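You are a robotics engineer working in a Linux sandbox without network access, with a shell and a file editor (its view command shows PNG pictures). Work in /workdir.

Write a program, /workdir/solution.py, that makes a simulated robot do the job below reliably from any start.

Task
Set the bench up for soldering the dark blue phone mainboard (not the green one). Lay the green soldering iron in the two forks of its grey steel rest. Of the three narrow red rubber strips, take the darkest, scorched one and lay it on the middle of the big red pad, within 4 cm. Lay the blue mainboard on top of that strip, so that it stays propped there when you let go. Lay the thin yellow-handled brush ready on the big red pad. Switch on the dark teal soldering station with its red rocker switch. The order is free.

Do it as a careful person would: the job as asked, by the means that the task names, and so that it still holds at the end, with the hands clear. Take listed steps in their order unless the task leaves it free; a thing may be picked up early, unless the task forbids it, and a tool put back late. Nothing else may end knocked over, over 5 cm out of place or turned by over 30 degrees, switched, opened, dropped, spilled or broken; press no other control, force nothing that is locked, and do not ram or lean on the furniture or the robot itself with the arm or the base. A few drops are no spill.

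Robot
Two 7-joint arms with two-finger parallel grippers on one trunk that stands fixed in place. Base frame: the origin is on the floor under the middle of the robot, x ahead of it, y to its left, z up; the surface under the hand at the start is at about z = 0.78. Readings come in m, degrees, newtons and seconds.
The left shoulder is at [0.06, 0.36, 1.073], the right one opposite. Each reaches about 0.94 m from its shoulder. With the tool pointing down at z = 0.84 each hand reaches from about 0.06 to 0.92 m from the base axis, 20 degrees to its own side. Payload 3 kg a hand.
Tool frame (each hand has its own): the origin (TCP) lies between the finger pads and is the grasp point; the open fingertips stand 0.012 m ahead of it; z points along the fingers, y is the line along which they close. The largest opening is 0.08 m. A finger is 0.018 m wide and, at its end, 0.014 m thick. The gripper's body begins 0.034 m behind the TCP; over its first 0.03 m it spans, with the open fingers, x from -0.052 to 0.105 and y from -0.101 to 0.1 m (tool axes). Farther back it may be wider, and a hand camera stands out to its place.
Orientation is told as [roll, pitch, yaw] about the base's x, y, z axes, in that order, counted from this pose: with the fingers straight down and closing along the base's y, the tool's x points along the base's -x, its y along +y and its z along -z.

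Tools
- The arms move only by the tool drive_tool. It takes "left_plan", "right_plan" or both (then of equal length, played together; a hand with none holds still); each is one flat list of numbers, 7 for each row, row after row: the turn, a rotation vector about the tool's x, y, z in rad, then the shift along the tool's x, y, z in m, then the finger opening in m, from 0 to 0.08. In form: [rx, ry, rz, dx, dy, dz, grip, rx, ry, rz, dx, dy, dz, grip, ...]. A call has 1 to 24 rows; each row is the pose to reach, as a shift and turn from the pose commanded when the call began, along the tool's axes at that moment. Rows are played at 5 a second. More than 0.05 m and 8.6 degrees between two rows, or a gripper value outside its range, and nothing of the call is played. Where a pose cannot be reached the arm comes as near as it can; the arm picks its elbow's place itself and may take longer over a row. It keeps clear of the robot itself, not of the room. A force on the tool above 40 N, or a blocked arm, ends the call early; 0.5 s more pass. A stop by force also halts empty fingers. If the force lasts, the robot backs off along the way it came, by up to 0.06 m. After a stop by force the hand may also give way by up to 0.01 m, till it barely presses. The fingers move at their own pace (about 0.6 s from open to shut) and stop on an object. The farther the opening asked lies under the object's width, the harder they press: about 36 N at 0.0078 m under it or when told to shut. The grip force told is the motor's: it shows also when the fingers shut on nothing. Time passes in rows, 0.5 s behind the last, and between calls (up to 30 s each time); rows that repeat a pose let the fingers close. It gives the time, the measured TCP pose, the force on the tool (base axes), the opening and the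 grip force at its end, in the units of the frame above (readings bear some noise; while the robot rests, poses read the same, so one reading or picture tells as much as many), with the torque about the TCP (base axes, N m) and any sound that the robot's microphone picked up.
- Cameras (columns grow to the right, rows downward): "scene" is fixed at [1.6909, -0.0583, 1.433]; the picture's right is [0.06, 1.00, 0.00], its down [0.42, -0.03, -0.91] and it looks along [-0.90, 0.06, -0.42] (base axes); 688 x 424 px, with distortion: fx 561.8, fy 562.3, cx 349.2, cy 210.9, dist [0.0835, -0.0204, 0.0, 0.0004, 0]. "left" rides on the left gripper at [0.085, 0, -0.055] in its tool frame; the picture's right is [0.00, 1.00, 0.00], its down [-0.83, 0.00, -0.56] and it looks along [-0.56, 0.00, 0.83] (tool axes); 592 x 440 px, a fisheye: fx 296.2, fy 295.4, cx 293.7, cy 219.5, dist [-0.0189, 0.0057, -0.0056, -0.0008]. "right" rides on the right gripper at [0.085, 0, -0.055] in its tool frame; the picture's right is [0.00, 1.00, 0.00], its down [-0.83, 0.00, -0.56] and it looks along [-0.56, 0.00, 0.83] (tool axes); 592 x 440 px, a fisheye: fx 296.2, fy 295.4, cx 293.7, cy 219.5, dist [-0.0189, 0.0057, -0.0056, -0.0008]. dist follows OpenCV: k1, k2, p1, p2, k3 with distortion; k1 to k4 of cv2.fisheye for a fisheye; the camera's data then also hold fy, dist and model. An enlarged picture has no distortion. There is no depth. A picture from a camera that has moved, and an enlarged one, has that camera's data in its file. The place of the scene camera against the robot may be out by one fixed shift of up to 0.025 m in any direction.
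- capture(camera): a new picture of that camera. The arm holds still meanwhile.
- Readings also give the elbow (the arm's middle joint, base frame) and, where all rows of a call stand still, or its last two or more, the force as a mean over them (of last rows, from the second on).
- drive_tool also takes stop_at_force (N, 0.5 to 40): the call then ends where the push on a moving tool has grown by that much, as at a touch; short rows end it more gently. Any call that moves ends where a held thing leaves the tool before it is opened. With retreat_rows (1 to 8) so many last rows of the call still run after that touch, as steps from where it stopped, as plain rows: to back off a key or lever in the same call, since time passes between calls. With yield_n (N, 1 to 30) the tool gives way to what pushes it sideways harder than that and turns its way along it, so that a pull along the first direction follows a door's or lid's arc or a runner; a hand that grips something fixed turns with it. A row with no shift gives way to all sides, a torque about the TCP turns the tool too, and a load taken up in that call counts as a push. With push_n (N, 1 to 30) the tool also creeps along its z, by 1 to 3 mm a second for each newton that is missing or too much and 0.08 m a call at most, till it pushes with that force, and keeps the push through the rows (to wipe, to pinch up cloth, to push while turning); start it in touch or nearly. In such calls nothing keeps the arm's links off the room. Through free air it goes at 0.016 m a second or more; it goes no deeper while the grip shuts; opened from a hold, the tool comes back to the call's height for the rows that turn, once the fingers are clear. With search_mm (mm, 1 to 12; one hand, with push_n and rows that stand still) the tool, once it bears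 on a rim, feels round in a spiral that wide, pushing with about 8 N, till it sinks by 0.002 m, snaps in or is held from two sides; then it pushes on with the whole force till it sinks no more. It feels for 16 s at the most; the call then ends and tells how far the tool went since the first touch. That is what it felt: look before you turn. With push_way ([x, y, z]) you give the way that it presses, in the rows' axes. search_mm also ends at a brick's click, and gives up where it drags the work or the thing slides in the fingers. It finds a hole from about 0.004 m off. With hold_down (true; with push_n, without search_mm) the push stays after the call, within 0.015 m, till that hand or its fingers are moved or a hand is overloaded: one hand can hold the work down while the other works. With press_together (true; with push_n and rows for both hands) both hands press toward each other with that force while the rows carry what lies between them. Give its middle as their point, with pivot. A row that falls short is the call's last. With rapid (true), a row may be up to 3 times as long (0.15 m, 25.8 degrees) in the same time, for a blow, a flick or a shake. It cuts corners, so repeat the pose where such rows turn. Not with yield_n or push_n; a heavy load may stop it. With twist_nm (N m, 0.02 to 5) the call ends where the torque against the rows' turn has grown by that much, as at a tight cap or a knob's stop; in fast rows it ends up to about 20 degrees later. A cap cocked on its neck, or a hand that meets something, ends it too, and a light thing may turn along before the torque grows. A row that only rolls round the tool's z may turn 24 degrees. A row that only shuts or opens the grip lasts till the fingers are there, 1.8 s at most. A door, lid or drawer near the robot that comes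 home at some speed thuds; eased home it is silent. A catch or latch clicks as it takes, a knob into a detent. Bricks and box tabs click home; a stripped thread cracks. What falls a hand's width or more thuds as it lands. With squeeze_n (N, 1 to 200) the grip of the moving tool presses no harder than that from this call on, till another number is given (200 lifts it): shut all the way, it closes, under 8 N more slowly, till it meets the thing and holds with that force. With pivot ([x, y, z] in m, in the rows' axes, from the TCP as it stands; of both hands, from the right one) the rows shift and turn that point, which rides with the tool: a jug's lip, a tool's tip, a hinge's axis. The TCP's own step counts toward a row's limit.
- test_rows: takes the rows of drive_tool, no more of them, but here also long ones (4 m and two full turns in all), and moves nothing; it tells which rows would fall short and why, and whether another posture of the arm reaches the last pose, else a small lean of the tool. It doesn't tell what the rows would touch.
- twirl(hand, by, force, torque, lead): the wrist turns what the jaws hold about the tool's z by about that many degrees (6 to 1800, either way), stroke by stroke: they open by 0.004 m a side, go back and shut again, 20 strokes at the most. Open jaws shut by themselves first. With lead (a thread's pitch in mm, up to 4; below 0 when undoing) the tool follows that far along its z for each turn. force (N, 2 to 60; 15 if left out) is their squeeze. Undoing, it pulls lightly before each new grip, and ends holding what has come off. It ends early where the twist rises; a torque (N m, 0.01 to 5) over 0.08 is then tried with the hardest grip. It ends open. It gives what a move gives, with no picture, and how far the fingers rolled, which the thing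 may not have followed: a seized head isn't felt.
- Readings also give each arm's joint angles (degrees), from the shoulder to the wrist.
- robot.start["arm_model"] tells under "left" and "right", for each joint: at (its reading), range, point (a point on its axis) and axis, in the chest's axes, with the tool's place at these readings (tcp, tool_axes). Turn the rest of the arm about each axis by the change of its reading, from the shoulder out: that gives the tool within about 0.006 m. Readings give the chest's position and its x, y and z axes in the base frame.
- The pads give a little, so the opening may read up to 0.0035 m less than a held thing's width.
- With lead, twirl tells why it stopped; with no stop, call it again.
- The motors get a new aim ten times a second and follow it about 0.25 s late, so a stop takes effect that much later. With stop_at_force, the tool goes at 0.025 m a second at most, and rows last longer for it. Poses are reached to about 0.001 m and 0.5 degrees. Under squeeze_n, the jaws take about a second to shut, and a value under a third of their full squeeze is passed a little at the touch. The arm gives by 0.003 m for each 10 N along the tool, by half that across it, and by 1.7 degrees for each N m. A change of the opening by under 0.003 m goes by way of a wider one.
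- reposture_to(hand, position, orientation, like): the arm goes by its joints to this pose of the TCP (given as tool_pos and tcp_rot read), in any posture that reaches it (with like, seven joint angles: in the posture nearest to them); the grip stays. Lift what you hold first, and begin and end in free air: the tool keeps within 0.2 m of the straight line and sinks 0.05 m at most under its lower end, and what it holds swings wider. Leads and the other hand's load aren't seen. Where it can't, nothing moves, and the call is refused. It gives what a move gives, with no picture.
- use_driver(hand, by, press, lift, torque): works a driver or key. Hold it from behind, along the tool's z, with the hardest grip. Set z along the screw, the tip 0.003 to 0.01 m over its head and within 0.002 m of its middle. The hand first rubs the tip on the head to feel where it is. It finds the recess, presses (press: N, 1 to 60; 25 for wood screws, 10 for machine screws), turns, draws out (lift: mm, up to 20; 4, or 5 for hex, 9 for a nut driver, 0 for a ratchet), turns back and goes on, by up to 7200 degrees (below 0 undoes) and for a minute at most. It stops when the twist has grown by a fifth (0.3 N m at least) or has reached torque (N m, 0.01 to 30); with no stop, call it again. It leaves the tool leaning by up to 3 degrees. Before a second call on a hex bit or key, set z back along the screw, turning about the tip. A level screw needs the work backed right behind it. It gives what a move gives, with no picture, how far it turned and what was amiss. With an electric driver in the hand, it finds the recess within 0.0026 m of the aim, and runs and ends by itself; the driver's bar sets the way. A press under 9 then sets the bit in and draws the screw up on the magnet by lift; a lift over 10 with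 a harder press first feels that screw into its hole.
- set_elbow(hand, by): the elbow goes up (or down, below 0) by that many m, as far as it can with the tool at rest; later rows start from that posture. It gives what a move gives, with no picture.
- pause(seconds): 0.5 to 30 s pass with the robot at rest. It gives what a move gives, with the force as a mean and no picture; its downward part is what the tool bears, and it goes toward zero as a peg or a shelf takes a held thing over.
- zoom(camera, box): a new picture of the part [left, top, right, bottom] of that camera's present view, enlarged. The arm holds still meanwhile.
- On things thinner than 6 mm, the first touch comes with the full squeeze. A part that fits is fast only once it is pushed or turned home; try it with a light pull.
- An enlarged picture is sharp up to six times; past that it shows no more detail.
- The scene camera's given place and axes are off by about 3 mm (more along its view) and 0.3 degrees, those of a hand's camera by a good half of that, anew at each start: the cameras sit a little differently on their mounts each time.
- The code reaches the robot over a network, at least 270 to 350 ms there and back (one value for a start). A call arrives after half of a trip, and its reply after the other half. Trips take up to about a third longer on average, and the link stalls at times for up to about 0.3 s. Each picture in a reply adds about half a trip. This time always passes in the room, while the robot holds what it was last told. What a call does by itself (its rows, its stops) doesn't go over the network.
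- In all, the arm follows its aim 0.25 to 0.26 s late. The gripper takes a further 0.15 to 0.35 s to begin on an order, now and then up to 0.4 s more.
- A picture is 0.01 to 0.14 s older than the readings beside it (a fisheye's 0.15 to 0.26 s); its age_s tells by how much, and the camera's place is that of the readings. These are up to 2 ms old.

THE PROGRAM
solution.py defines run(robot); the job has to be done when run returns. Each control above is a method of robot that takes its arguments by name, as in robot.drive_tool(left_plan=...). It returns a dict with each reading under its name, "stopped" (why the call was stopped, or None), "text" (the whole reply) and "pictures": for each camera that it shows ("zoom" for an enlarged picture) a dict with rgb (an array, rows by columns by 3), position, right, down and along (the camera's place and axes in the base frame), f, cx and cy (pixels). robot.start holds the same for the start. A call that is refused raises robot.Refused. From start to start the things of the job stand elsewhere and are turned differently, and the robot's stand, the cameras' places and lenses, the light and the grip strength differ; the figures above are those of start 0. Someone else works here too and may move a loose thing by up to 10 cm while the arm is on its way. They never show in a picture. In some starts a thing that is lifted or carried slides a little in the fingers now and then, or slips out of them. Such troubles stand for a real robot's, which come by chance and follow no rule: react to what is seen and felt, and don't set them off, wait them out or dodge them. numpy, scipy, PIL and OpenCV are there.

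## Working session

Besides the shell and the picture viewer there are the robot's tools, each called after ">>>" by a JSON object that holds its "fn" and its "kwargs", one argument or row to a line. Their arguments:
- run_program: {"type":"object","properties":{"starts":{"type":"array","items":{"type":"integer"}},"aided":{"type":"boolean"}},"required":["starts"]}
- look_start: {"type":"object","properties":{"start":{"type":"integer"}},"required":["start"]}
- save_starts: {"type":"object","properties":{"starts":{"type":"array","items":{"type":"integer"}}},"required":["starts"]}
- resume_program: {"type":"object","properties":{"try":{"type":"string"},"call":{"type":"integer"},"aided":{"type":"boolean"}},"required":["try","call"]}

Start 0 reads:
time: 0.0
left_tool_pos: [0.5665, 0.2001, 1.0892]
left_tcp_rot: [0.0, 0.0, 0.0]
left_force: [-0.2, -0.1, 0.1]
left_moment: [0.0, -0.02, 0.01]
left_width: 0.0803
left_grip_force: 0.1
left_joint angles: [12.5, -3.6, 4.9, 120.0, 0.3, 63.5, 17.2]
left_elbow: [0.1211, 0.3397, 1.3938]
right_tool_pos: [0.5552, -0.3236, 1.1314]
right_tcp_rot: [0.0, 0.0, 0.0]
right_force: [-0.4, -1.2, 0.8]
right_moment: [0.02, -0.02, -0.02]
right_width: 0.0799
right_grip_force: 0.0
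right_joint angles: [-0.6, -11.1, 4.5, 122.1, 0.9, 69.0, 3.4]
right_elbow: [0.0831, -0.3531, 1.3994]
chest position: [-0.0001, -0.0, 1.073]
chest axes: [[1.0, 0.0, 0.0], [0.0, 1.0, 0.0], [0.0, 0.0, 1.0]]
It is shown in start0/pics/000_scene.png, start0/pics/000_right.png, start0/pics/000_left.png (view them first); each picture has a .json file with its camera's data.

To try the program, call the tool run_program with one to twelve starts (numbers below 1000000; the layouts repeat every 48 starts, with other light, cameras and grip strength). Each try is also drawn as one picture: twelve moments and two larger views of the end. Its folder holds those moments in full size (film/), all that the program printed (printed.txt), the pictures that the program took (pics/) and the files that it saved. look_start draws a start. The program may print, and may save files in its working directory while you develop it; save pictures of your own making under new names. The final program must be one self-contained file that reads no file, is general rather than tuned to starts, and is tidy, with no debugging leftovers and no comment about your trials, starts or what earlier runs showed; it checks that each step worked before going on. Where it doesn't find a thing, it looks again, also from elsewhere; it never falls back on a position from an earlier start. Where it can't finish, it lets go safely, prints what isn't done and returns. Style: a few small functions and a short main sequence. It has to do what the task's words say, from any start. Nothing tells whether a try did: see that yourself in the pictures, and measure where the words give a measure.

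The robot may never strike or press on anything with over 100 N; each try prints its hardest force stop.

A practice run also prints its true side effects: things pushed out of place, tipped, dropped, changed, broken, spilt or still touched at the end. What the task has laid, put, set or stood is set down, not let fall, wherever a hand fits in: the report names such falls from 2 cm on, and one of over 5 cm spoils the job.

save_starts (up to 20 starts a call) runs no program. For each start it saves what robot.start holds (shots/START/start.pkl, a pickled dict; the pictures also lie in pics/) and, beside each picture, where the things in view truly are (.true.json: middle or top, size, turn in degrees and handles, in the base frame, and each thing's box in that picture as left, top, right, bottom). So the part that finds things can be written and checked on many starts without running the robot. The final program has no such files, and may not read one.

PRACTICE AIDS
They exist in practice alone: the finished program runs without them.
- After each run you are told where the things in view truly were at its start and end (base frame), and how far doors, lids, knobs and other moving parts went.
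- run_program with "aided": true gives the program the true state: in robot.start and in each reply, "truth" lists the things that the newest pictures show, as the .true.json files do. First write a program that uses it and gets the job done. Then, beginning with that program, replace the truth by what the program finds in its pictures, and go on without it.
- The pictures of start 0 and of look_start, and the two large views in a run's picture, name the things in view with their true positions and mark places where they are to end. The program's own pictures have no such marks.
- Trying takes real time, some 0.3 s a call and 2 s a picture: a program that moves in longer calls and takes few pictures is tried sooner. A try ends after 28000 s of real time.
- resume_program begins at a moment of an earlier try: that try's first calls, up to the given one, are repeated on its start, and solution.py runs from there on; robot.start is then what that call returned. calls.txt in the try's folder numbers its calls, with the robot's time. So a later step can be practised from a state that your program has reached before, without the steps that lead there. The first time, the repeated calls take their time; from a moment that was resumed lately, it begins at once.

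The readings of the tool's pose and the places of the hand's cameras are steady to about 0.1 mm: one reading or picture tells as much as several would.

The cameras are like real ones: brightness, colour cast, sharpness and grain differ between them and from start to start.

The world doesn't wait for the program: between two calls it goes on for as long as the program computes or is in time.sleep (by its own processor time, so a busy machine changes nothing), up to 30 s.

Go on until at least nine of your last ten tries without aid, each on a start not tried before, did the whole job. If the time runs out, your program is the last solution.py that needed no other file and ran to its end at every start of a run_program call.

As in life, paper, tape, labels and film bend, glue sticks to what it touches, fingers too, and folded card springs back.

```bash
cd /workdir; ls -laR . | head -50; cat start0/pics/*.json; nproc; python3 -c "import cv2, numpy, scipy; print(cv2.__version__, numpy.__version__, scipy.__version__)"; pip list 2>/dev/null
```

```text
.:
total 16
drwxr-xr-x  4 agent agent 4096 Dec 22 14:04 .
drwxr-xr-x 22 root  root  4096 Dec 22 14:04 ..
drwxr-xr-x  2 agent agent 4096 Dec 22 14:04 pics
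drwxr-xr-x  3 agent agent 4096 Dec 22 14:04 start0

./pics:
total 8
drwxr-xr-x 2 agent agent 4096 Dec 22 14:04 .
drwxr-xr-x 4 agent agent 4096 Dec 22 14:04 ..

./start0:
total 12
drwxr-xr-x 3 agent agent 4096 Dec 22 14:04 .
drwxr-xr-x 4 agent agent 4096 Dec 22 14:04 ..
drwxr-xr-x 2 agent agent 4096 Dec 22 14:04 pics

./start0/pics:
total 1108
drwxr-xr-x 2 agent agent   4096 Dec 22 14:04 .
drwxr-xr-x 3 agent agent   4096 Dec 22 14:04 ..
-rw-r--r-- 1 agent agent    273 Jan  1  1970 000_left.json
-rw-r--r-- 1 agent agent 378169 Jan  1  1970 000_left.png
-rw-r--r-- 1 agent agent    274 Jan  1  1970 000_right.json
-rw-r--r-- 1 agent agent 343928 Jan  1  1970 000_right.png
-rw-r--r-- 1 agent agent    271 Jan  1  1970 000_scene.json
-rw-r--r-- 1 agent agent 387158 Jan  1  1970 000_scene.png
{"position": [0.4808, 0.2013, 1.1437], "right": [0.0004, 1.0, -0.0005], "down": [0.8271, -0.0001, 0.562], "along": [0.562, -0.0006, -0.8271], "f": 296.2, "cx": 293.7, "cy": 219.5, "fy": 295.4, "dist": [-0.0189, 0.0057, -0.0056, -0.0008], "model": "fisheye", "age_s": 0.221}{"position": [0.4704, -0.3232, 1.1869], "right": [0.0003, 1.0, -0.0003], "down": [0.827, -0.0002, 0.5622], "along": [0.5622, -0.0004, -0.827], "f": 296.2, "cx": 293.7, "cy": 219.5, "fy": 295.4, "dist": [-0.0189, 0.0057, -0.0056, -0.0008], "model": "fisheye", "age_s": 0.242}{"position": [1.6909, -0.0583, 1.433], "right": [0.0626, 0.998, 0.0], "down": [0.4215, -0.0264, -0.9064], "along": [-0.9047, 0.0568, -0.4223], "f": 561.8, "cx": 349.2, "cy": 210.9, "fy": 562.3, "dist": [0.0835, -0.0204, 0.0, 0.0004, 0], "model": "radial", "age_s": 0.077}2
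4.12.0 2.3.5 1.16.1
```

View /workdir/start0/pics/000_scene.png

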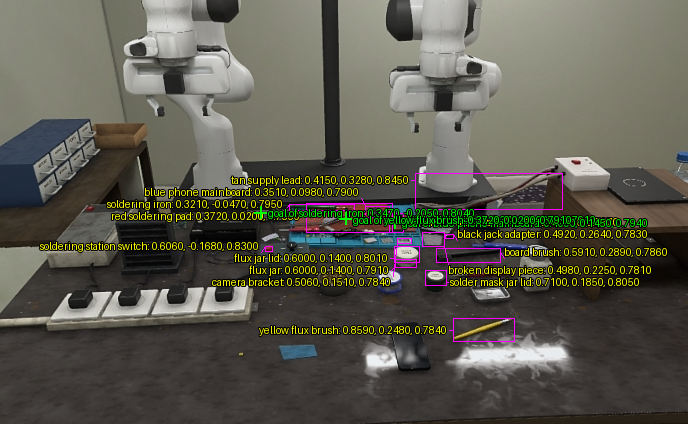

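View /workdir/start0/pics/000_right.png

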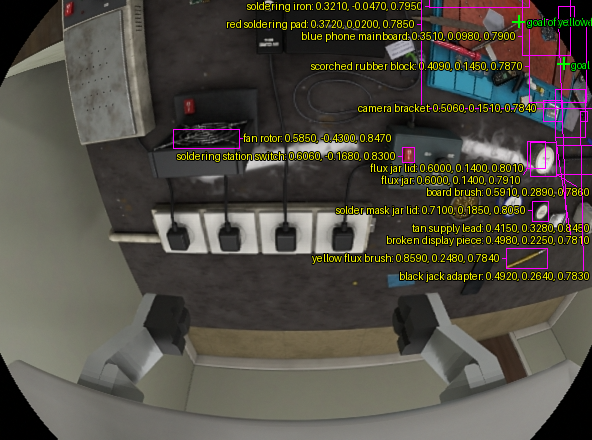

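View /workdir/start0/pics/000_left.png

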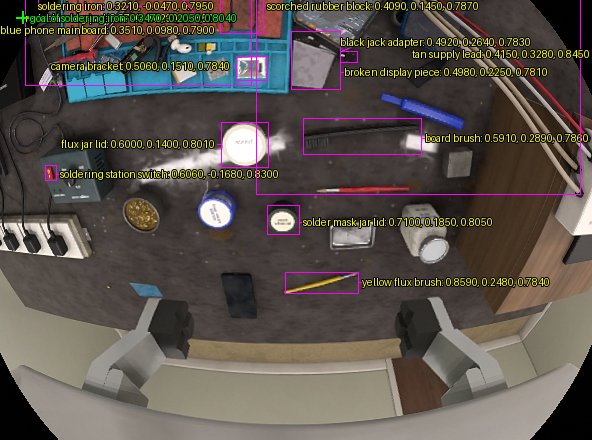

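>>> {"fn": "save_starts", "kwargs": {
  "starts": [0,1,2,3,4,5,6,7,8,9,10,11,12,13,14,15,16,17,18,19]
}}

```text
shots/0: start.pkl, pics/000_scene.true.json, pics/000_right.true.json, pics/000_left.true.json
shots/1: start.pkl, pics/000_scene.true.json, pics/000_right.true.json, pics/000_left.true.json
shots/2: start.pkl, pics/000_scene.true.json, pics/000_right.true.json, pics/000_left.true.json
shots/3: start.pkl, pics/000_scene.true.json, pics/000_right.true.json, pics/000_left.true.json
shots/4: start.pkl, pics/000_scene.true.json, pics/000_right.true.json, pics/000_left.true.json
shots/5: start.pkl, pics/000_scene.true.json, pics/000_right.true.json, pics/000_left.true.json
shots/6: start.pkl, pics/000_scene.true.json, pics/000_right.true.json, pics/000_left.true.json
shots/7: start.pkl, pics/000_scene.true.json, pics/000_right.true.json, pics/000_left.true.json
shots/8: start.pkl, pics/000_scene.true.json, pics/000_right.true.json, pics/000_left.true.json
shots/9: start.pkl, pics/000_scene.true.json, pics/000_right.true.json, pics/000_left.true.json
shots/10: start.pkl, pics/000_scene.true.json, pics/000_right.true.json, pics/000_left.true.json
shots/11: start.pkl, pics/000_scene.true.json, pics/000_right.true.json, pics/000_left.true.json
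shots/12: start.pkl, pics/000_scene.true.json, pics/000_right.true.json, pics/000_left.true.json
shots/13: start.pkl, pics/000_scene.true.json, pics/000_right.true.json, pics/000_left.true.json
shots/14: start.pkl, pics/000_scene.true.json, pics/000_right.true.json, pics/000_left.true.json
shots/15: start.pkl, pics/000_scene.true.json, pics/000_right.true.json, pics/000_left.true.json
shots/16: start.pkl, pics/000_scene.true.json, pics/000_right.true.json, pics/000_left.true.json
shots/17: start.pkl, pics/000_scene.true.json, pics/000_right.true.json, pics/000_left.true.json
shots/18: start.pkl, pics/000_scene.true.json, pics/000_right.true.json, pics/000_left.true.json
shots/19: start.pkl, pics/000_scene.true.json, pics/000_right.true.json, pics/000_left.true.json
```

```bash
cd /workdir; ls shots/0 shots/0/pics; for c in scene left right; do cat shots/0/pics/000_$c.true.json; echo; echo; done; python3 -c "
import pickle
d=pickle.load(open('shots/0/start.pkl','rb'))
for k,v in d.items():
    if k=='pictures':
        for c,p in v.items(): print(c,{a:(b if a!='rgb' else b.shape) for a,b in p.items()})
    else: print(k,repr(v))
"
```

```text
shots/0:
pics
start.pkl

shots/0/pics:
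000_left.json
000_left.png
000_left.true.json
000_right.json
000_right.png
000_right.true.json
000_scene.json
000_scene.png
000_scene.true.json
{"time_s": 0.0, "things": [{"name": "soldering iron", "centre": [0.321, -0.047, 0.795], "size": [0.179, 0.015, 0.015], "yaw": -101.0, "tilt": 6, "foot_top_z": [0.784, 0.805], "box": [289, 204, 354, 210]}, {"name": "iron rest", "top": [0.347, -0.205, 0.804], "size": [0.2, 0.024], "yaw": -90.0}, {"name": "scorched rubber block", "centre": [0.409, 0.145, 0.787], "size": [0.1, 0.028, 0.008], "yaw": 0.0, "tilt": 0, "foot_top_z": [0.783, 0.791], "box": [389, 213, 403, 232]}, {"name": "red soldering pad", "centre": [0.372, 0.02, 0.785], "size": [0.224, 0.166, 0.005], "yaw": -92.0, "tilt": 0, "foot_top_z": [0.783, 0.788], "box": [306, 203, 392, 232]}, {"name": "blue phone mainboard", "centre": [0.351, 0.098, 0.79], "size": [0.063, 0.045, 0.004], "yaw": 22.0, "tilt": 0, "foot_top_z": [0.788, 0.792], "box": [365, 206, 389, 217]}, {"name": "yellow flux brush", "centre": [0.859, 0.248, 0.784], "size": [0.136, 0.008, 0.008], "yaw": 112.0, "tilt": 1, "foot_top_z": [0.779, 0.789], "box": [453, 318, 514, 341]}, {"name": "soldering station switch", "centre": [0.606, -0.168, 0.83], "handles": [[0.605, -0.168, 0.834]], "moves": "turns", "axis": [0.0, 1.0, 0.0], "pivot": [0.606, -0.168, 0.828], "now": -12.0, "shut_open": [-12.0, 12.0], "box": [265, 246, 272, 251]}, {"name": "flux jar lid", "centre": [0.6, 0.14, 0.801], "size": [0.055, 0.055, 0.009], "yaw": -90.0, "tilt": 0, "foot_top_z": [0.796, 0.805], "box": [394, 246, 419, 262]}, {"name": "fan rotor", "centre": [0.585, -0.43, 0.847], "moves": "turns", "axis": [1.0, 0.0, 0.0], "pivot": [0.585, -0.43, 0.847], "now": -0.0, "shut_open": [0.0, 360.0]}, {"name": "flux jar", "centre": [0.6, 0.14, 0.791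], "size": [0.048, 0.048, 0.022], "yaw": -90.0, "tilt": 0, "foot_top_z": [0.78, 0.802], "box": [395, 259, 416, 267]}, {"name": "board brush", "centre": [0.591, 0.289, 0.786], "size": [0.154, 0.013, 0.018], "yaw": -82.0, "tilt": 90, "foot_top_z": [0.779, 0.793], "box": [436, 248, 500, 262]}, {"name": "tan supply lead", "centre": [0.415, 0.328, 0.845], "corners": [[0.565, 0.493, 0.971], [0.565, 0.493, 0.971], [0.291, 0.161, 0.751], [0.303, 0.15, 0.744]], "top_z": 0.971, "box": [415, 173, 562, 209]}, {"name": "broken display piece", "centre": [0.498, 0.225, 0.781], "size": [0.072, 0.055, 0.003], "yaw": 0.0, "tilt": 0, "foot_top_z": [0.78, 0.783], "box": [422, 232, 444, 246]}, {"name": "camera bracket", "centre": [0.506, 0.151, 0.784], "size": [0.034, 0.026, 0.001], "yaw": -92.0, "tilt": 0, "foot_top_z": [0.783, 0.784], "box": [397, 238, 411, 243]}, {"name": "solder mask jar lid", "centre": [0.71, 0.185, 0.805], "size": [0.043, 0.043, 0.009], "yaw": -90.0, "tilt": 0, "foot_top_z": [0.8, 0.809], "box": [425, 270, 446, 285]}, {"name": "black jack adapter", "centre": [0.492, 0.264, 0.783], "size": [0.019, 0.011, 0.007], "yaw": -98.0, "tilt": 0, "foot_top_z": [0.78, 0.787], "box": [445, 234, 453, 238]}]}

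{"time_s": 0.0, "things": [{"name": "soldering iron", "centre": [0.321, -0.047, 0.795], "size": [0.179, 0.015, 0.015], "yaw": -101.0, "tilt": 6, "foot_top_z": [0.784, 0.805], "box": [38, -72, 170, 6]}, {"name": "iron rest", "top": [0.347, -0.205, 0.804], "size": [0.2, 0.024], "yaw": -90.0}, {"name": "scorched rubber block", "centre": [0.409, 0.145, 0.787], "size": [0.1, 0.028, 0.008], "yaw": 0.0, "tilt": 0, "foot_top_z": [0.783, 0.791], "box": [220, -47, 263, 33]}, {"name": "red soldering pad", "centre": [0.372, 0.02, 0.785], "size": [0.224, 0.166, 0.005], "yaw": -92.0, "tilt": 0, "foot_top_z": [0.783, 0.788], "box": [25, -89, 251, 85]}, {"name": "blue phone mainboard", "centre": [0.351, 0.098, 0.79], "size": [0.063, 0.045, 0.004], "yaw": 22.0, "tilt": 0, "foot_top_z": [0.788, 0.792], "box": [169, -75, 240, -16]}, {"name": "yellow flux brush", "centre": [0.859, 0.248, 0.784], "size": [0.136, 0.008, 0.008], "yaw": 112.0, "tilt": 1, "foot_top_z": [0.779, 0.789], "box": [285, 272, 358, 293]}, {"name": "soldering station switch", "centre": [0.606, -0.168, 0.83], "handles": [[0.605, -0.168, 0.834]], "moves": "turns", "axis": [0.0, 1.0, 0.0], "pivot": [0.606, -0.168, 0.828], "now": -12.0, "shut_open": [-12.0, 12.0], "box": [45, 165, 56, 180]}, {"name": "flux jar lid", "centre": [0.6, 0.14, 0.801], "size": [0.055, 0.055, 0.009], "yaw": -90.0, "tilt": 0, "foot_top_z": [0.796, 0.805], "box": [221, 122, 268, 167]}, {"name": "fan rotor", "centre": [0.585, -0.43, 0.847], "moves": "turns", "axis": [1.0, 0.0, 0.0], "pivot": [0.585, -0.43, 0.847], "now": -0.0, "shut_open": [0.0, 360.0]}, {"name": "flux jar", "centre": [0.6, 0.14, 0.791], "size": [0.048, 0.048, 0.022], "yaw": -90.0, "tilt": 0, "foot_top_z": [0.78, 0.802]}, {"name": "board brush", "centre": [0.591, 0.289, 0.786], "size":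 [0.154, 0.013, 0.018], "yaw": -82.0, "tilt": 90, "foot_top_z": [0.779, 0.793], "box": [303, 118, 421, 154]}, {"name": "tan supply lead", "centre": [0.415, 0.328, 0.845], "corners": [[0.565, 0.493, 0.971], [0.565, 0.493, 0.971], [0.291, 0.161, 0.751], [0.303, 0.15, 0.744]], "top_z": 0.971, "box": [256, -88, 580, 194]}, {"name": "broken display piece", "centre": [0.498, 0.225, 0.781], "size": [0.072, 0.055, 0.003], "yaw": 0.0, "tilt": 0, "foot_top_z": [0.78, 0.783], "box": [291, 31, 340, 89]}, {"name": "camera bracket", "centre": [0.506, 0.151, 0.784], "size": [0.034, 0.026, 0.001], "yaw": -92.0, "tilt": 0, "foot_top_z": [0.783, 0.784], "box": [236, 56, 267, 80]}, {"name": "solder mask jar lid", "centre": [0.71, 0.185, 0.805], "size": [0.043, 0.043, 0.009], "yaw": -90.0, "tilt": 0, "foot_top_z": [0.8, 0.809], "box": [267, 205, 299, 234]}, {"name": "black jack adapter", "centre": [0.492, 0.264, 0.783], "size": [0.019, 0.011, 0.007], "yaw": -98.0, "tilt": 0, "foot_top_z": [0.78, 0.787], "box": [340, 51, 357, 62]}]}

{"time_s": 0.0, "things": [{"name": "soldering iron", "centre": [0.321, -0.047, 0.795], "size": [0.179, 0.015, 0.015], "yaw": -101.0, "tilt": 6, "foot_top_z": [0.784, 0.805], "box": [429, -53, 529, 7]}, {"name": "iron rest", "top": [0.347, -0.205, 0.804], "size": [0.2, 0.024], "yaw": -90.0}, {"name": "scorched rubber block", "centre": [0.409, 0.145, 0.787], "size": [0.1, 0.028, 0.008], "yaw": 0.0, "tilt": 0, "foot_top_z": [0.783, 0.791], "box": [529, 19, 586, 102]}, {"name": "red soldering pad", "centre": [0.372, 0.02, 0.785], "size": [0.224, 0.166, 0.005], "yaw": -92.0, "tilt": 0, "foot_top_z": [0.783, 0.788], "box": [421, -58, 597, 108]}, {"name": "blue phone mainboard", "centre": [0.351, 0.098, 0.79], "size": [0.063, 0.045, 0.004], "yaw": 22.0, "tilt": 0, "foot_top_z":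 [0.788, 0.792], "box": [522, -8, 570, 55]}, {"name": "yellow flux brush", "centre": [0.859, 0.248, 0.784], "size": [0.136, 0.008, 0.008], "yaw": 112.0, "tilt": 1, "foot_top_z": [0.779, 0.789], "box": [506, 248, 547, 268]}, {"name": "soldering station switch", "centre": [0.606, -0.168, 0.83], "handles": [[0.605, -0.168, 0.834]], "moves": "turns", "axis": [0.0, 1.0, 0.0], "pivot": [0.606, -0.168, 0.828], "now": -12.0, "shut_open": [-12.0, 12.0], "box": [402, 147, 414, 162]}, {"name": "flux jar lid", "centre": [0.6, 0.14, 0.801], "size": [0.055, 0.055, 0.009], "yaw": -90.0, "tilt": 0, "foot_top_z": [0.796, 0.805], "box": [530, 142, 556, 176]}, {"name": "fan rotor", "centre": [0.585, -0.43, 0.847], "moves": "turns", "axis": [1.0, 0.0, 0.0], "pivot": [0.585, -0.43, 0.847], "now": -0.0, "shut_open": [0.0, 360.0], "box": [173, 129, 239, 148]}, {"name": "flux jar", "centre": [0.6, 0.14, 0.791], "size": [0.048, 0.048, 0.022], "yaw": -90.0, "tilt": 0, "foot_top_z": [0.78, 0.802], "box": [527, 141, 545, 168]}, {"name": "board brush", "centre": [0.591, 0.289, 0.786], "size": [0.154, 0.013, 0.018], "yaw": -82.0, "tilt": 90, "foot_top_z": [0.779, 0.793], "box": [556, 145, 597, 174]}, {"name": "tan supply lead", "centre": [0.415, 0.328, 0.845], "corners": [[0.565, 0.493, 0.971], [0.565, 0.493, 0.971], [0.291, 0.161, 0.751], [0.303, 0.15, 0.744]], "top_z": 0.971, "box": [558, 6, 574, 19]}, {"name": "broken display piece", "centre": [0.498, 0.225, 0.781], "size": [0.072, 0.055, 0.003], "yaw": 0.0, "tilt": 0, "foot_top_z": [0.78, 0.783], "box": [555, 89, 585, 137]}, {"name": "camera bracket", "centre": [0.506, 0.151, 0.784], "size": [0.034, 0.026, 0.001], "yaw": -92.0, "tilt": 0, "foot_top_z": [0.783, 0.784], "box": [543, 100, 562, 121]}, {"name": "solder mask jar lid", "centre": [0.71,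 0.185, 0.805], "size": [0.043, 0.043, 0.009], "yaw": -90.0, "tilt": 0, "foot_top_z": [0.8, 0.809], "box": [532, 201, 548, 221]}, {"name": "black jack adapter", "centre": [0.492, 0.264, 0.783], "size": [0.019, 0.011, 0.007], "yaw": -98.0, "tilt": 0, "foot_top_z": [0.78, 0.787], "box": [580, 111, 587, 121]}]}

stopped None
text 'time: 0.0\nleft_tool_pos: [0.5665, 0.2001, 1.0892]\nleft_tcp_rot: [0.0, 0.0, 0.0]\nleft_force: [-0.2, -0.1, 0.1]\nleft_moment: [0.0, -0.02, 0.01]\nleft_width: 0.0803\nleft_grip_force: 0.1\nleft_joint angles: [12.5, -3.6, 4.9, 120.0, 0.3, 63.5, 17.2]\nleft_elbow: [0.1211, 0.3397, 1.3938]\nright_tool_pos: [0.5552, -0.3236, 1.1314]\nright_tcp_rot: [0.0, 0.0, 0.0]\nright_force: [-0.4, -1.2, 0.8]\nright_moment: [0.02, -0.02, -0.02]\nright_width: 0.0799\nright_grip_force: 0.0\nright_joint angles: [-0.6, -11.1, 4.5, 122.1, 0.9, 69.0, 3.4]\nright_elbow: [0.0831, -0.3531, 1.3994]\nchest position: [-0.0001, -0.0, 1.073]\nchest axes: [[1.0, 0.0, 0.0], [0.0, 1.0, 0.0], [0.0, 0.0, 1.0]]'
time 0.0
left_tool_pos [0.5665, 0.2001, 1.0892]
left_tcp_rot [0.0, 0.0, 0.0]
left_force [-0.2, -0.1, 0.1]
left_moment [0.0, -0.02, 0.01]
left_width 0.0803
left_grip_force 0.1
left_joint angles [12.5, -3.6, 4.9, 120.0, 0.3, 63.5, 17.2]
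left_elbow [0.1211, 0.3397, 1.3938]
right_tool_pos [0.5552, -0.3236, 1.1314]
right_tcp_rot [0.0, 0.0, 0.0]
right_force [-0.4, -1.2, 0.8]
right_moment [0.02, -0.02, -0.02]
right_width 0.0799
right_grip_force 0.0
right_joint angles [-0.6, -11.1, 4.5, 122.1, 0.9, 69.0, 3.4]
right_elbow [0.0831, -0.3531, 1.3994]
chest position [-0.0001, -0.0, 1.073]
chest axes [[1.0, 0.0, 0.0], [0.0, 1.0, 0.0], [0.0, 0.0, 1.0]]
scene {'position': array([ 1.6909, -0.0583,  1.433 ]), 'right': array([0.0626, 0.998 , 0.    ]), 'down': array([ 0.4215, -0.0264, -0.9064]), 'along': array([-0.9047,  0.0568, -0.4223]), 'f': 561.8, 'cx': 349.2, 'cy': 210.9, 'fy': 562.3, 'dist': array([ 0.0835, -0.0204,  0.    ,  0.0004,  0.    ]), 'model': 'radial', 'age_s': 0.077, 'rgb': (424, 688, 3)}
right {'position': array([ 0.4704, -0.3232,  1.1869]), 'right': array([ 3.e-04,  1.e+00, -3.e-04]), 'down': array([ 8.270e-01, -2.000e-04,  5.622e-01]), 'along': array([ 5.622e-01, -4.000e-04, -8.270e-01]), 'f': 296.2, 'cx': 293.7, 'cy': 219.5, 'fy': 295.4, 'dist': array([-0.0189,  0.0057, -0.0056, -0.0008]), 'model': 'fisheye', 'age_s': 0.242, 'rgb': (440, 592, 3)}
left {'position': array([0.4808, 0.2013, 1.1437]), 'right': array([ 4.e-04,  1.e+00, -5.e-04]), 'down': array([ 8.271e-01, -1.000e-04,  5.620e-01]), 'along': array([ 5.620e-01, -6.000e-04, -8.271e-01]), 'f': 296.2, 'cx': 293.7, 'cy': 219.5, 'fy': 295.4, 'dist': array([-0.0189,  0.0057, -0.0056, -0.0008]), 'model': 'fisheye', 'age_s': 0.221, 'rgb': (440, 592, 3)}
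arm_model {'left': {'at': [12.49, -3.59, 4.92, 120.05, 0.34, 63.54, 17.25], 'range': [[-164.0, 164.0], [-99.0, 99.0], [-164.0, 164.0], [6.0, 174.0], [-164.0, 164.0], [-33.0, 179.0], [-209.0, 119.0]], 'point': [[0.06, 0.36, 0.0], [0.06, 0.36, 0.0], [0.0407, 0.3643, 0.3154], [0.1192, 0.3396, 0.3205], [0.4825, 0.2263, 0.2232], [0.4825, 0.2263, 0.2232], [0.5665, 0.2002, 0.1162]], 'axis': [[0.0, 0.0, -1.0], [0.2163, 0.9763, 0.0], [0.0612, -0.0135, -0.998], [0.2991, 0.9542, 0.0054], [-0.8549, 0.2655, 0.4457], [0.2966, 0.955, 0.0], [0.0001, 0.0, 1.0]], 'slides': [False, False, False, False, False, False, False], 'tcp': [0.5665, 0.2002, 0.0162], 'tool_axes': [[-1.0, 0.0001, 0.0001], [0.0001, 1.0, 0.0], [-0.0001, 0.0, -1.0]]}, 'right': {'at': [-0.63, -11.1, 4.5, 122.05, 0.93, 69.02, 3.45], 'range': [[-164.0, 164.0], [-99.0, 99.0], [-164.0, 164.0], [6.0, 174.0], [-164.0, 164.0], [-33.0, 179.0], [-209.0, 119.0]], 'point': [[0.06, -0.36, 0.0], [0.06, -0.36, 0.0], [-0.0008, -0.3593, 0.3101], [0.0799, -0.3537, 0.3259], [0.4672, -0.3291, 0.2654], [0.4672, -0.3291, 0.2654], [0.5551, -0.3237, 0.1584]], 'axis': [[0.0, 0.0, 1.0], [0.011, 0.9999, 0.0], [-0.1925, 0.0021, 0.9813], [-0.066, 0.9977, -0.0151], [0.932, 0.0562, -0.3581], [-0.0602, 0.9982, 0.0001], [-0.0001, 0.0001, -1.0]], 'slides': [False, False, False, False, False, False, False], 'tcp': [0.5551, -0.3237, 0.0584], 'tool_axes': [[-1.0, 0.0, 0.0001], [0.0, 1.0, 0.0001], [-0.0001, 0.0001, -1.0]]}}
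```

View /workdir/shots/0/pics/000_scene.png

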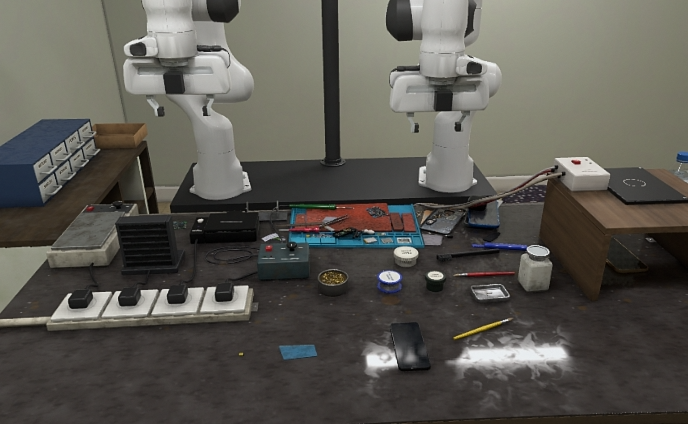

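```bash
cd /workdir; cat > stats.py <<'E'
import json,glob,pickle,sys
import numpy as np
names=['soldering iron','iron rest','scorched rubber block','red soldering pad','blue phone mainboard','yellow flux brush','soldering station switch']
S=sorted(int(p.split('/')[1]) for p in glob.glob('shots/*'))
T={}
for s in S:
    T[s]={}
    for c in ['scene','left','right']:
        for t in json.load(open(f'shots/{s}/pics/000_{c}.true.json'))['things']:
            T[s][t['name']]=t
alln=sorted({n for s in S for n in T[s]})
print(alln)
for n in names:
    print(n)
    for s in S:
        t=T[s].get(n)
        if t: print('  ',s,t.get('centre',t.get('top')),t.get('yaw'),t.get('tilt'),t.get('foot_top_z'),t.get('size'),t.get('axis',''),t.get('now',''))
for s in S:
    d=pickle.load(open(f'shots/{s}/start.pkl','rb'))
    print(s,d['left_tool_pos'],d['right_tool_pos'],d['left_tcp_rot'],d['scene']['position'] if 'scene' in d else d['pictures']['scene']['position'],d['chest position'])
E
python3 stats.py
```

```text
['UV curing box', 'alcohol dispenser', 'beige supply lead', 'black jack adapter', 'blue phone mainboard', 'board brush', 'broken display piece', 'camera bracket', 'charger switch', 'curing box button', 'curing box cord', 'curing box lid', 'curing box plug', 'earbud case lid', 'earbud cell', 'earpiece speaker', 'fan rotor', 'flux jar', 'flux jar lid', 'fume fan', 'fume fan cord', 'fume fan plug', 'fume fan switch', 'iron rest', 'large shield can', 'long rubber block', 'paper warranty label', 'red mask brush', 'red soldering pad', 'red supply lead', 'scorched rubber block', 'solder mask jar lid', 'soldering iron', 'soldering iron cord', 'soldering station', 'soldering station cord', 'soldering station plug', 'soldering station switch', 'square lithium cell', 'tan supply lead',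 'taped sensor', 'temperature dial', 'white earbud', 'white supply lead', 'yellow flux brush']
soldering iron
   0 [0.321, -0.047, 0.795] -101.0 6 [0.784, 0.805] [0.179, 0.015, 0.015]  
   1 [0.371, -0.047, 0.795] -101.0 6 [0.784, 0.805] [0.179, 0.015, 0.015]  
   2 [0.321, -0.047, 0.795] -101.0 6 [0.784, 0.805] [0.179, 0.015, 0.015]  
   3 [0.321, 0.053, 0.795] -101.0 6 [0.784, 0.805] [0.179, 0.015, 0.015]  
   4 [0.321, -0.047, 0.795] -101.0 6 [0.784, 0.805] [0.179, 0.015, 0.015]  
   5 [0.371, -0.047, 0.795] -101.0 6 [0.784, 0.805] [0.179, 0.015, 0.015]  
   6 [0.321, -0.047, 0.795] -101.0 6 [0.784, 0.805] [0.179, 0.015, 0.015]  
   7 [0.321, 0.003, 0.795] -101.0 6 [0.784, 0.805] [0.179, 0.015, 0.015]  
   8 [0.371, -0.097, 0.795] -101.0 6 [0.784, 0.805] [0.179, 0.015, 0.015]  
   9 [0.321, -0.047, 0.795] -101.0 6 [0.784, 0.805] [0.179, 0.015, 0.015]  
   10 [0.371, -0.097, 0.795] -101.0 6 [0.784, 0.805] [0.179, 0.015, 0.015]  
   11 [0.271, -0.047, 0.795] -101.0 6 [0.784, 0.805] [0.179, 0.015, 0.015]  
   12 [0.371, -0.047, 0.795] -101.0 6 [0.784, 0.805] [0.179, 0.015, 0.015]  
   13 [0.371, -0.047, 0.795] -101.0 6 [0.784, 0.805] [0.179, 0.015, 0.015]  
   14 [0.371, -0.047, 0.795] -101.0 6 [0.784, 0.805] [0.179, 0.015, 0.015]  
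   15 [0.321, -0.047, 0.795] -101.0 6 [0.784, 0.805] [0.179, 0.015, 0.015]  
   16 [0.321, -0.047, 0.795] -101.0 6 [0.784, 0.805] [0.179, 0.015, 0.015]  
   17 [0.321, 0.003, 0.795] -101.0 6 [0.784, 0.805] [0.179, 0.015, 0.015]  
   18 [0.321, -0.097, 0.795] -101.0 6 [0.784, 0.805] [0.179, 0.015, 0.015]  
   19 [0.371, -0.097, 0.795] -101.0 6 [0.784, 0.805] [0.179, 0.015, 0.015]  
iron rest
   0 [0.347, -0.205, 0.804] -90.0 None None [0.2, 0.024]  
   1 [0.397, -0.205, 0.804] -90.0 None None [0.2, 0.024]  
   2 [0.347, -0.205, 0.804] -90.0 None None [0.2, 0.024]  
   3 [0.347, -0.105, 0.804] -90.0 None None [0.2, 0.024]  
   4 [0.347, -0.205, 0.804] -90.0 None None [0.2, 0.024]  
   5 [0.397, -0.205, 0.804] -90.0 None None [0.2, 0.024]  
   6 [0.347, -0.205, 0.804] -90.0 None None [0.2, 0.024]  
   7 [0.347, -0.155, 0.804] -90.0 None None [0.2, 0.024]  
   8 [0.397, -0.255, 0.804] -90.0 None None [0.2, 0.024]  
   9 [0.347, -0.205, 0.804] -90.0 None None [0.2, 0.024]  
   10 [0.397, -0.255, 0.804] -90.0 None None [0.2, 0.024]  
   11 [0.297, -0.205, 0.804] -90.0 None None [0.2, 0.024]  
   12 [0.397, -0.205, 0.804] -90.0 None None [0.2, 0.024]  
   13 [0.397, -0.205, 0.804] -90.0 None None [0.2, 0.024]  
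   14 [0.397, -0.205, 0.804] -90.0 None None [0.2, 0.024]  
   15 [0.347, -0.205, 0.804] -90.0 None None [0.2, 0.024]  
   16 [0.347, -0.205, 0.804] -90.0 None None [0.2, 0.024]  
   17 [0.347, -0.155, 0.804] -90.0 None None [0.2, 0.024]  
   18 [0.347, -0.255, 0.804] -90.0 None None [0.2, 0.024]  
   19 [0.397, -0.255, 0.804] -90.0 None None [0.2, 0.024]  
scorched rubber block
   0 [0.409, 0.145, 0.787] 0.0 0 [0.783, 0.791] [0.1, 0.028, 0.008]  
   1 [0.459, 0.145, 0.787] 0.0 0 [0.783, 0.791] [0.1, 0.028, 0.008]  
   2 [0.409, 0.145, 0.787] 0.0 0 [0.783, 0.791] [0.1, 0.028, 0.008]  
   3 [0.409, 0.245, 0.787] 0.0 0 [0.783, 0.791] [0.1, 0.028, 0.008]  
   4 [0.409, 0.145, 0.787] 0.0 0 [0.783, 0.791] [0.1, 0.028, 0.008]  
   5 [0.459, 0.145, 0.787] 0.0 0 [0.783, 0.791] [0.1, 0.028, 0.008]  
   6 [0.409, 0.145, 0.787] 0.0 0 [0.783, 0.791] [0.1, 0.028, 0.008]  
   7 [0.409, 0.195, 0.787] 0.0 0 [0.783, 0.791] [0.1, 0.028, 0.008]  
   8 [0.459, 0.095, 0.787] 0.0 0 [0.783, 0.791] [0.1, 0.028, 0.008]  
   9 [0.409, 0.145, 0.787] 0.0 0 [0.783, 0.791] [0.1, 0.028, 0.008]  
   10 [0.459, 0.095, 0.787] 0.0 0 [0.783, 0.791] [0.1, 0.028, 0.008]  
   11 [0.359, 0.145, 0.787] 0.0 0 [0.783, 0.791] [0.1, 0.028, 0.008]  
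   12 [0.459, 0.145, 0.787] 0.0 0 [0.783, 0.791] [0.1, 0.028, 0.008]  
   13 [0.459, 0.145, 0.787] 0.0 0 [0.783, 0.791] [0.1, 0.028, 0.008]  
   14 [0.459, 0.145, 0.787] 0.0 0 [0.783, 0.791] [0.1, 0.028, 0.008]  
   15 [0.409, 0.145, 0.787] 0.0 0 [0.783, 0.791] [0.1, 0.028, 0.008]  
   16 [0.409, 0.145, 0.787] 0.0 0 [0.783, 0.791] [0.1, 0.028, 0.008]  
   17 [0.409, 0.195, 0.787] 0.0 0 [0.783, 0.791] [0.1, 0.028, 0.008]  
   18 [0.409, 0.095, 0.787] 0.0 0 [0.783, 0.791] [0.1, 0.028, 0.008]  
   19 [0.459, 0.095, 0.787] 0.0 0 [0.783, 0.791] [0.1, 0.028, 0.008]  
red soldering pad
   0 [0.372, 0.02, 0.785] -92.0 0 [0.783, 0.788] [0.224, 0.166, 0.005]  
   1 [0.422, 0.02, 0.785] -92.0 0 [0.783, 0.788] [0.224, 0.166, 0.005]  
   2 [0.372, 0.02, 0.785] -92.0 0 [0.783, 0.788] [0.224, 0.166, 0.005]  
   3 [0.372, 0.12, 0.785] -92.0 0 [0.783, 0.788] [0.224, 0.166, 0.005]  
   4 [0.372, 0.02, 0.785] -92.0 0 [0.783, 0.788] [0.224, 0.166, 0.005]  
   5 [0.422, 0.02, 0.785] -92.0 0 [0.783, 0.788] [0.224, 0.166, 0.005]  
   6 [0.372, 0.02, 0.785] -92.0 0 [0.783, 0.788] [0.224, 0.166, 0.005]  
   7 [0.372, 0.07, 0.785] -92.0 0 [0.783, 0.788] [0.224, 0.166, 0.005]  
   8 [0.422, -0.03, 0.785] -92.0 0 [0.783, 0.788] [0.224, 0.166, 0.005]  
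   9 [0.372, 0.02, 0.785] -92.0 0 [0.783, 0.788] [0.224, 0.166, 0.005]  
   10 [0.422, -0.03, 0.785] -92.0 0 [0.783, 0.788] [0.224, 0.166, 0.005]  
   11 [0.322, 0.02, 0.785] -92.0 0 [0.783, 0.788] [0.224, 0.166, 0.005]  
   12 [0.422, 0.02, 0.785] -92.0 0 [0.783, 0.788] [0.224, 0.166, 0.005]  
   13 [0.422, 0.02, 0.785] -92.0 0 [0.783, 0.788] [0.224, 0.166, 0.005]  
   14 [0.422, 0.02, 0.785] -92.0 0 [0.783, 0.788] [0.224, 0.166, 0.005]  
   15 [0.372, 0.02, 0.785] -92.0 0 [0.783, 0.788] [0.224, 0.166, 0.005]  
   16 [0.372, 0.02, 0.785] -92.0 0 [0.783, 0.788] [0.224, 0.166, 0.005]  
   17 [0.372, 0.07, 0.785] -92.0 0 [0.783, 0.788] [0.224, 0.166, 0.005]  
   18 [0.372, -0.03, 0.785] -92.0 0 [0.783, 0.788] [0.224, 0.166, 0.005]  
   19 [0.422, -0.03, 0.785] -92.0 0 [0.783, 0.788] [0.224, 0.166, 0.005]  
blue phone mainboard
   0 [0.351, 0.098, 0.79] 22.0 0 [0.788, 0.792] [0.063, 0.045, 0.004]  
   1 [0.412, 0.104, 0.79] -16.0 0 [0.788, 0.792] [0.063, 0.045, 0.004]  
   2 [0.41, 0.094, 0.79] 2.0 0 [0.788, 0.792] [0.063, 0.045, 0.004]  
   3 [0.396, 0.2, 0.79] 91.0 0 [0.788, 0.792] [0.063, 0.045, 0.004]  
   4 [0.376, 0.081, 0.79] -4.0 0 [0.788, 0.792] [0.063, 0.045, 0.004]  
   5 [0.413, 0.099, 0.79] 153.0 0 [0.788, 0.792] [0.063, 0.045, 0.004]  
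   6 [0.369, 0.105, 0.79] -7.0 0 [0.788, 0.792] [0.063, 0.045, 0.004]  
   7 [0.37, 0.144, 0.79] 44.0 0 [0.788, 0.792] [0.063, 0.045, 0.004]  
   8 [0.432, 0.05, 0.79] 20.0 0 [0.788, 0.792] [0.063, 0.045, 0.004]  
   9 [0.402, 0.091, 0.79] 31.0 0 [0.788, 0.792] [0.063, 0.045, 0.004]  
   10 [0.424, 0.045, 0.79] -107.0 0 [0.788, 0.792] [0.063, 0.045, 0.004]  
   11 [0.375, 0.092, 0.79] -178.0 0 [0.788, 0.792] [0.063, 0.045, 0.004]  
   12 [0.462, 0.089, 0.79] 166.0 0 [0.788, 0.792] [0.063, 0.045, 0.004]  
   13 [0.433, 0.103, 0.792] -126.0 3 [0.788, 0.795] [0.063, 0.045, 0.004]  
   14 [0.393, 0.102, 0.79] 57.0 0 [0.788, 0.792] [0.063, 0.045, 0.004]  
   15 [0.422, 0.085, 0.79] 167.0 0 [0.788, 0.792] [0.063, 0.045, 0.004]  
   16 [0.33, 0.096, 0.79] 39.0 0 [0.788, 0.792] [0.063, 0.045, 0.004]  
   17 [0.399, 0.111, 0.79] 175.0 0 [0.788, 0.792] [0.063, 0.045, 0.004]  
   18 [0.332, 0.048, 0.79] 101.0 0 [0.788, 0.792] [0.063, 0.045, 0.004]  
   19 [0.391, 0.049, 0.79] -133.0 0 [0.788, 0.792] [0.063, 0.045, 0.004]  
yellow flux brush
   0 [0.859, 0.248, 0.784] 112.0 1 [0.779, 0.789] [0.136, 0.008, 0.008]  
   1 [0.904, 0.186, 0.784] 5.0 1 [0.779, 0.789] [0.136, 0.008, 0.008]  
   2 [0.828, 0.335, 0.784] -119.0 1 [0.779, 0.789] [0.136, 0.008, 0.008]  
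   3 [0.835, 0.531, 0.784] -51.0 1 [0.779, 0.789] [0.136, 0.008, 0.008]  
   4 [0.645, 0.3, 0.784] -88.0 1 [0.779, 0.789] [0.136, 0.008, 0.008]  
   5 [0.909, 0.301, 0.784] 129.0 1 [0.779, 0.789] [0.136, 0.008, 0.008]  
   6 [0.772, 0.119, 0.784] 78.0 1 [0.779, 0.789] [0.136, 0.008, 0.008]  
   7 [0.762, 0.201, 0.784] 91.0 1 [0.779, 0.789] [0.136, 0.008, 0.008]  
   8 [0.695, 0.25, 0.784] -88.0 1 [0.779, 0.789] [0.136, 0.008, 0.008]  
   9 [0.838, 0.425, 0.784] -74.0 1 [0.779, 0.789] [0.136, 0.008, 0.008]  
   10 [0.696, 0.166, 0.784] -87.0 1 [0.779, 0.789] [0.136, 0.008, 0.008]  
   11 [0.69, 0.472, 0.784] -1.0 1 [0.779, 0.789] [0.136, 0.008, 0.008]  
   12 [0.695, 0.3, 0.784] -88.0 1 [0.779, 0.789] [0.136, 0.008, 0.008]  
   13 [0.852, 0.319, 0.784] 88.0 1 [0.779, 0.789] [0.136, 0.008, 0.008]  
   14 [0.691, 0.262, 0.784] 90.0 1 [0.779, 0.789] [0.136, 0.008, 0.008]  
   15 [0.637, 0.266, 0.784] -98.0 1 [0.779, 0.789] [0.136, 0.008, 0.008]  
   16 [0.85, 0.281, 0.784] 104.0 1 [0.779, 0.789] [0.136, 0.008, 0.008]  
   17 [0.757, 0.199, 0.784] 83.0 1 [0.779, 0.789] [0.136, 0.008, 0.008]  
   18 [0.645, 0.25, 0.784] -88.0 1 [0.779, 0.789] [0.136, 0.008, 0.008]  
   19 [0.695, 0.25, 0.784] -88.0 1 [0.779, 0.789] [0.136, 0.008, 0.008]  
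soldering station switch
   0 [0.606, -0.168, 0.83] None None None None [0.0, 1.0, 0.0] -12.0
   1 [0.656, -0.168, 0.83] None None None None [0.0, 1.0, 0.0] -12.0
   2 [0.606, -0.168, 0.83] None None None None [0.0, 1.0, 0.0] -12.0
   3 [0.606, -0.068, 0.83] None None None None [0.0, 1.0, 0.0] -12.0
   4 [0.606, -0.168, 0.83] None None None None [0.0, 1.0, 0.0] -12.0
   5 [0.656, -0.168, 0.83] None None None None [0.0, 1.0, 0.0] -12.0
   6 [0.606, -0.168, 0.83] None None None None [0.0, 1.0, 0.0] -12.0
   7 [0.606, -0.118, 0.83] None None None None [0.0, 1.0, 0.0] -12.0
   8 [0.656, -0.218, 0.83] None None None None [0.0, 1.0, 0.0] -12.0
   9 [0.606, -0.168, 0.83] None None None None [0.0, 1.0, 0.0] -12.0
   10 [0.656, -0.218, 0.83] None None None None [0.0, 1.0, 0.0] -12.0
   11 [0.556, -0.168, 0.83] None None None None [0.0, 1.0, 0.0] -12.0
   12 [0.656, -0.168, 0.83] None None None None [0.0, 1.0, 0.0] -12.0
   13 [0.656, -0.168, 0.83] None None None None [0.0, 1.0, 0.0] -12.0
   14 [0.656, -0.168, 0.83] None None None None [0.0, 1.0, 0.0] -12.0
   15 [0.606, -0.168, 0.83] None None None None [0.0, 1.0, 0.0] -12.0
   16 [0.606, -0.168, 0.83] None None None None [0.0, 1.0, 0.0] -12.0
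   17 [0.606, -0.118, 0.83] None None None None [0.0, 1.0, 0.0] -12.0
   18 [0.606, -0.218, 0.83] None None None None [0.0, 1.0, 0.0] -12.0
   19 [0.656, -0.218, 0.83] None None None None [0.0, 1.0, 0.0] -12.0
0 [0.5665, 0.2001, 1.0892] [0.5552, -0.3236, 1.1314] [0.0, 0.0, 0.0] [ 1.6909 -0.0583  1.433 ] [-0.0001, -0.0, 1.073]
1 [0.5765, 0.2563, 1.0834] [0.5745, -0.326, 1.1487] [0.0, 0.0, 0.0] [ 0.422  -0.9568  1.1489] [0.0001, -0.0002, 1.073]
2 [0.573, 0.2269, 1.1131] [0.6276, -0.2728, 1.1894] [0.0, 0.0, 0.0] [ 1.0308 -0.6465  1.3012] [0.0001, 0.0, 1.073]
3 [0.4774, 0.34, 1.1181] [0.5424, -0.1457, 1.1912] [0.0, 0.0, 0.0] [ 1.1261 -0.475   1.2645] [-0.0, -0.0001, 1.073]
4 [0.5376, 0.1809, 1.1341] [0.5962, -0.2754, 1.1657] [0.0, 0.0, 0.0] [ 1.2374 -0.0318  1.2137] [0.0001, 0.0001, 1.0729]
5 [0.4745, 0.2213, 1.17] [0.5899, -0.2337, 1.1389] [0.0, 0.0, 0.0] [1.3208 0.4036 1.3464] [-0.0001, -0.0001, 1.073]
6 [0.6207, 0.2231, 1.1222] [0.5824, -0.3873, 1.101] [0.0, 0.0, 0.0] [1.2566 0.0705 1.2923] [0.0001, 0.0002, 1.0732]
7 [0.6164, 0.2732, 1.1587] [0.6561, -0.2374, 1.1441] [0.0, 0.0, 0.0] [ 0.8844 -0.7197  1.2346] [0.0001, 0.0002, 1.0732]
8 [0.5831, 0.1427, 1.1352] [0.5396, -0.3254, 1.1332] [0.0, 0.0, 0.0] [ 1.2521 -0.2315  1.2545] [-0.0001, 0.0001, 1.0729]
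9 [0.623, 0.2644, 1.1396] [0.4819, -0.2288, 1.1488] [0.0, 0.0, 0.0] [1.1061 0.8335 1.1616] [0.0, -0.0, 1.0729]
10 [0.5193, 0.0927, 1.0919] [0.4609, -0.2674, 1.1787] [0.0, 0.0, 0.0] [0.1273 0.7117 1.2977] [0.0001, 0.0001, 1.0731]
11 [0.5254, 0.1193, 1.1202] [0.4084, -0.3164, 1.1707] [0.0, 0.0, 0.0] [1.3457 0.0751 1.2885] [0.0001, -0.0, 1.0727]
12 [0.6193, 0.2986, 1.1047] [0.531, -0.2344, 1.0883] [0.0, 0.0, 0.0] [ 0.4003 -0.8523  1.1979] [0.0, 0.0001, 1.0731]
13 [0.5281, 0.2396, 1.116] [0.5824, -0.2567, 1.1457] [0.0, 0.0, 0.0] [1.1372 0.7026 1.2545] [-0.0, -0.0002, 1.0731]
14 [0.5064, 0.1463, 1.1742] [0.5932, -0.2826, 1.1845] [0.0, 0.0, 0.0] [ 1.0925 -0.5102  1.2317] [0.0002, 0.0001, 1.0731]
15 [0.6346, 0.1659, 1.1797] [0.5036, -0.2483, 1.1641] [0.0, 0.0, 0.0] [1.1038 0.4744 1.1386] [-0.0001, 0.0001, 1.0729]
16 [0.5142, 0.2321, 1.0918] [0.6108, -0.3196, 1.1125] [0.0, 0.0, 0.0] [1.6796 0.0766 1.4819] [-0.0002, -0.0001, 1.0731]
17 [0.5795, 0.2723, 1.1136] [0.5953, -0.2416, 1.1743] [0.0, 0.0, 0.0] [ 1.1778 -0.4171  1.1713] [-0.0, -0.0001, 1.0732]
18 [0.6059, 0.1267, 1.1045] [0.5352, -0.3546, 1.0954] [0.0, 0.0, 0.0] [1.5372 0.0048 1.4334] [0.0002, 0.0002, 1.0731]
19 [0.5443, 0.1384, 1.0854] [0.4533, -0.2542, 1.1313] [0.0, 0.0, 0.0] [1.2594 0.1    1.2887] [0.0001, 0.0001, 1.0729]
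```

```bash
cd /workdir; python3 -c "
from PIL import Image
ims=[Image.open(f'shots/{s}/pics/000_scene.png') for s in range(1,7)]
print([i.size for i in ims])
W=max(i.size[0] for i in ims);H=max(i.size[1] for i in ims)
o=Image.new('RGB',(W*2,H*3))
for k,i in enumerate(ims): o.paste(i,((k%2)*W,(k//2)*H))
o.save('pics/m1.png')
"
```

```text
[(688, 424), (688, 424), (688, 424), (688, 424), (688, 424), (688, 424)]
```

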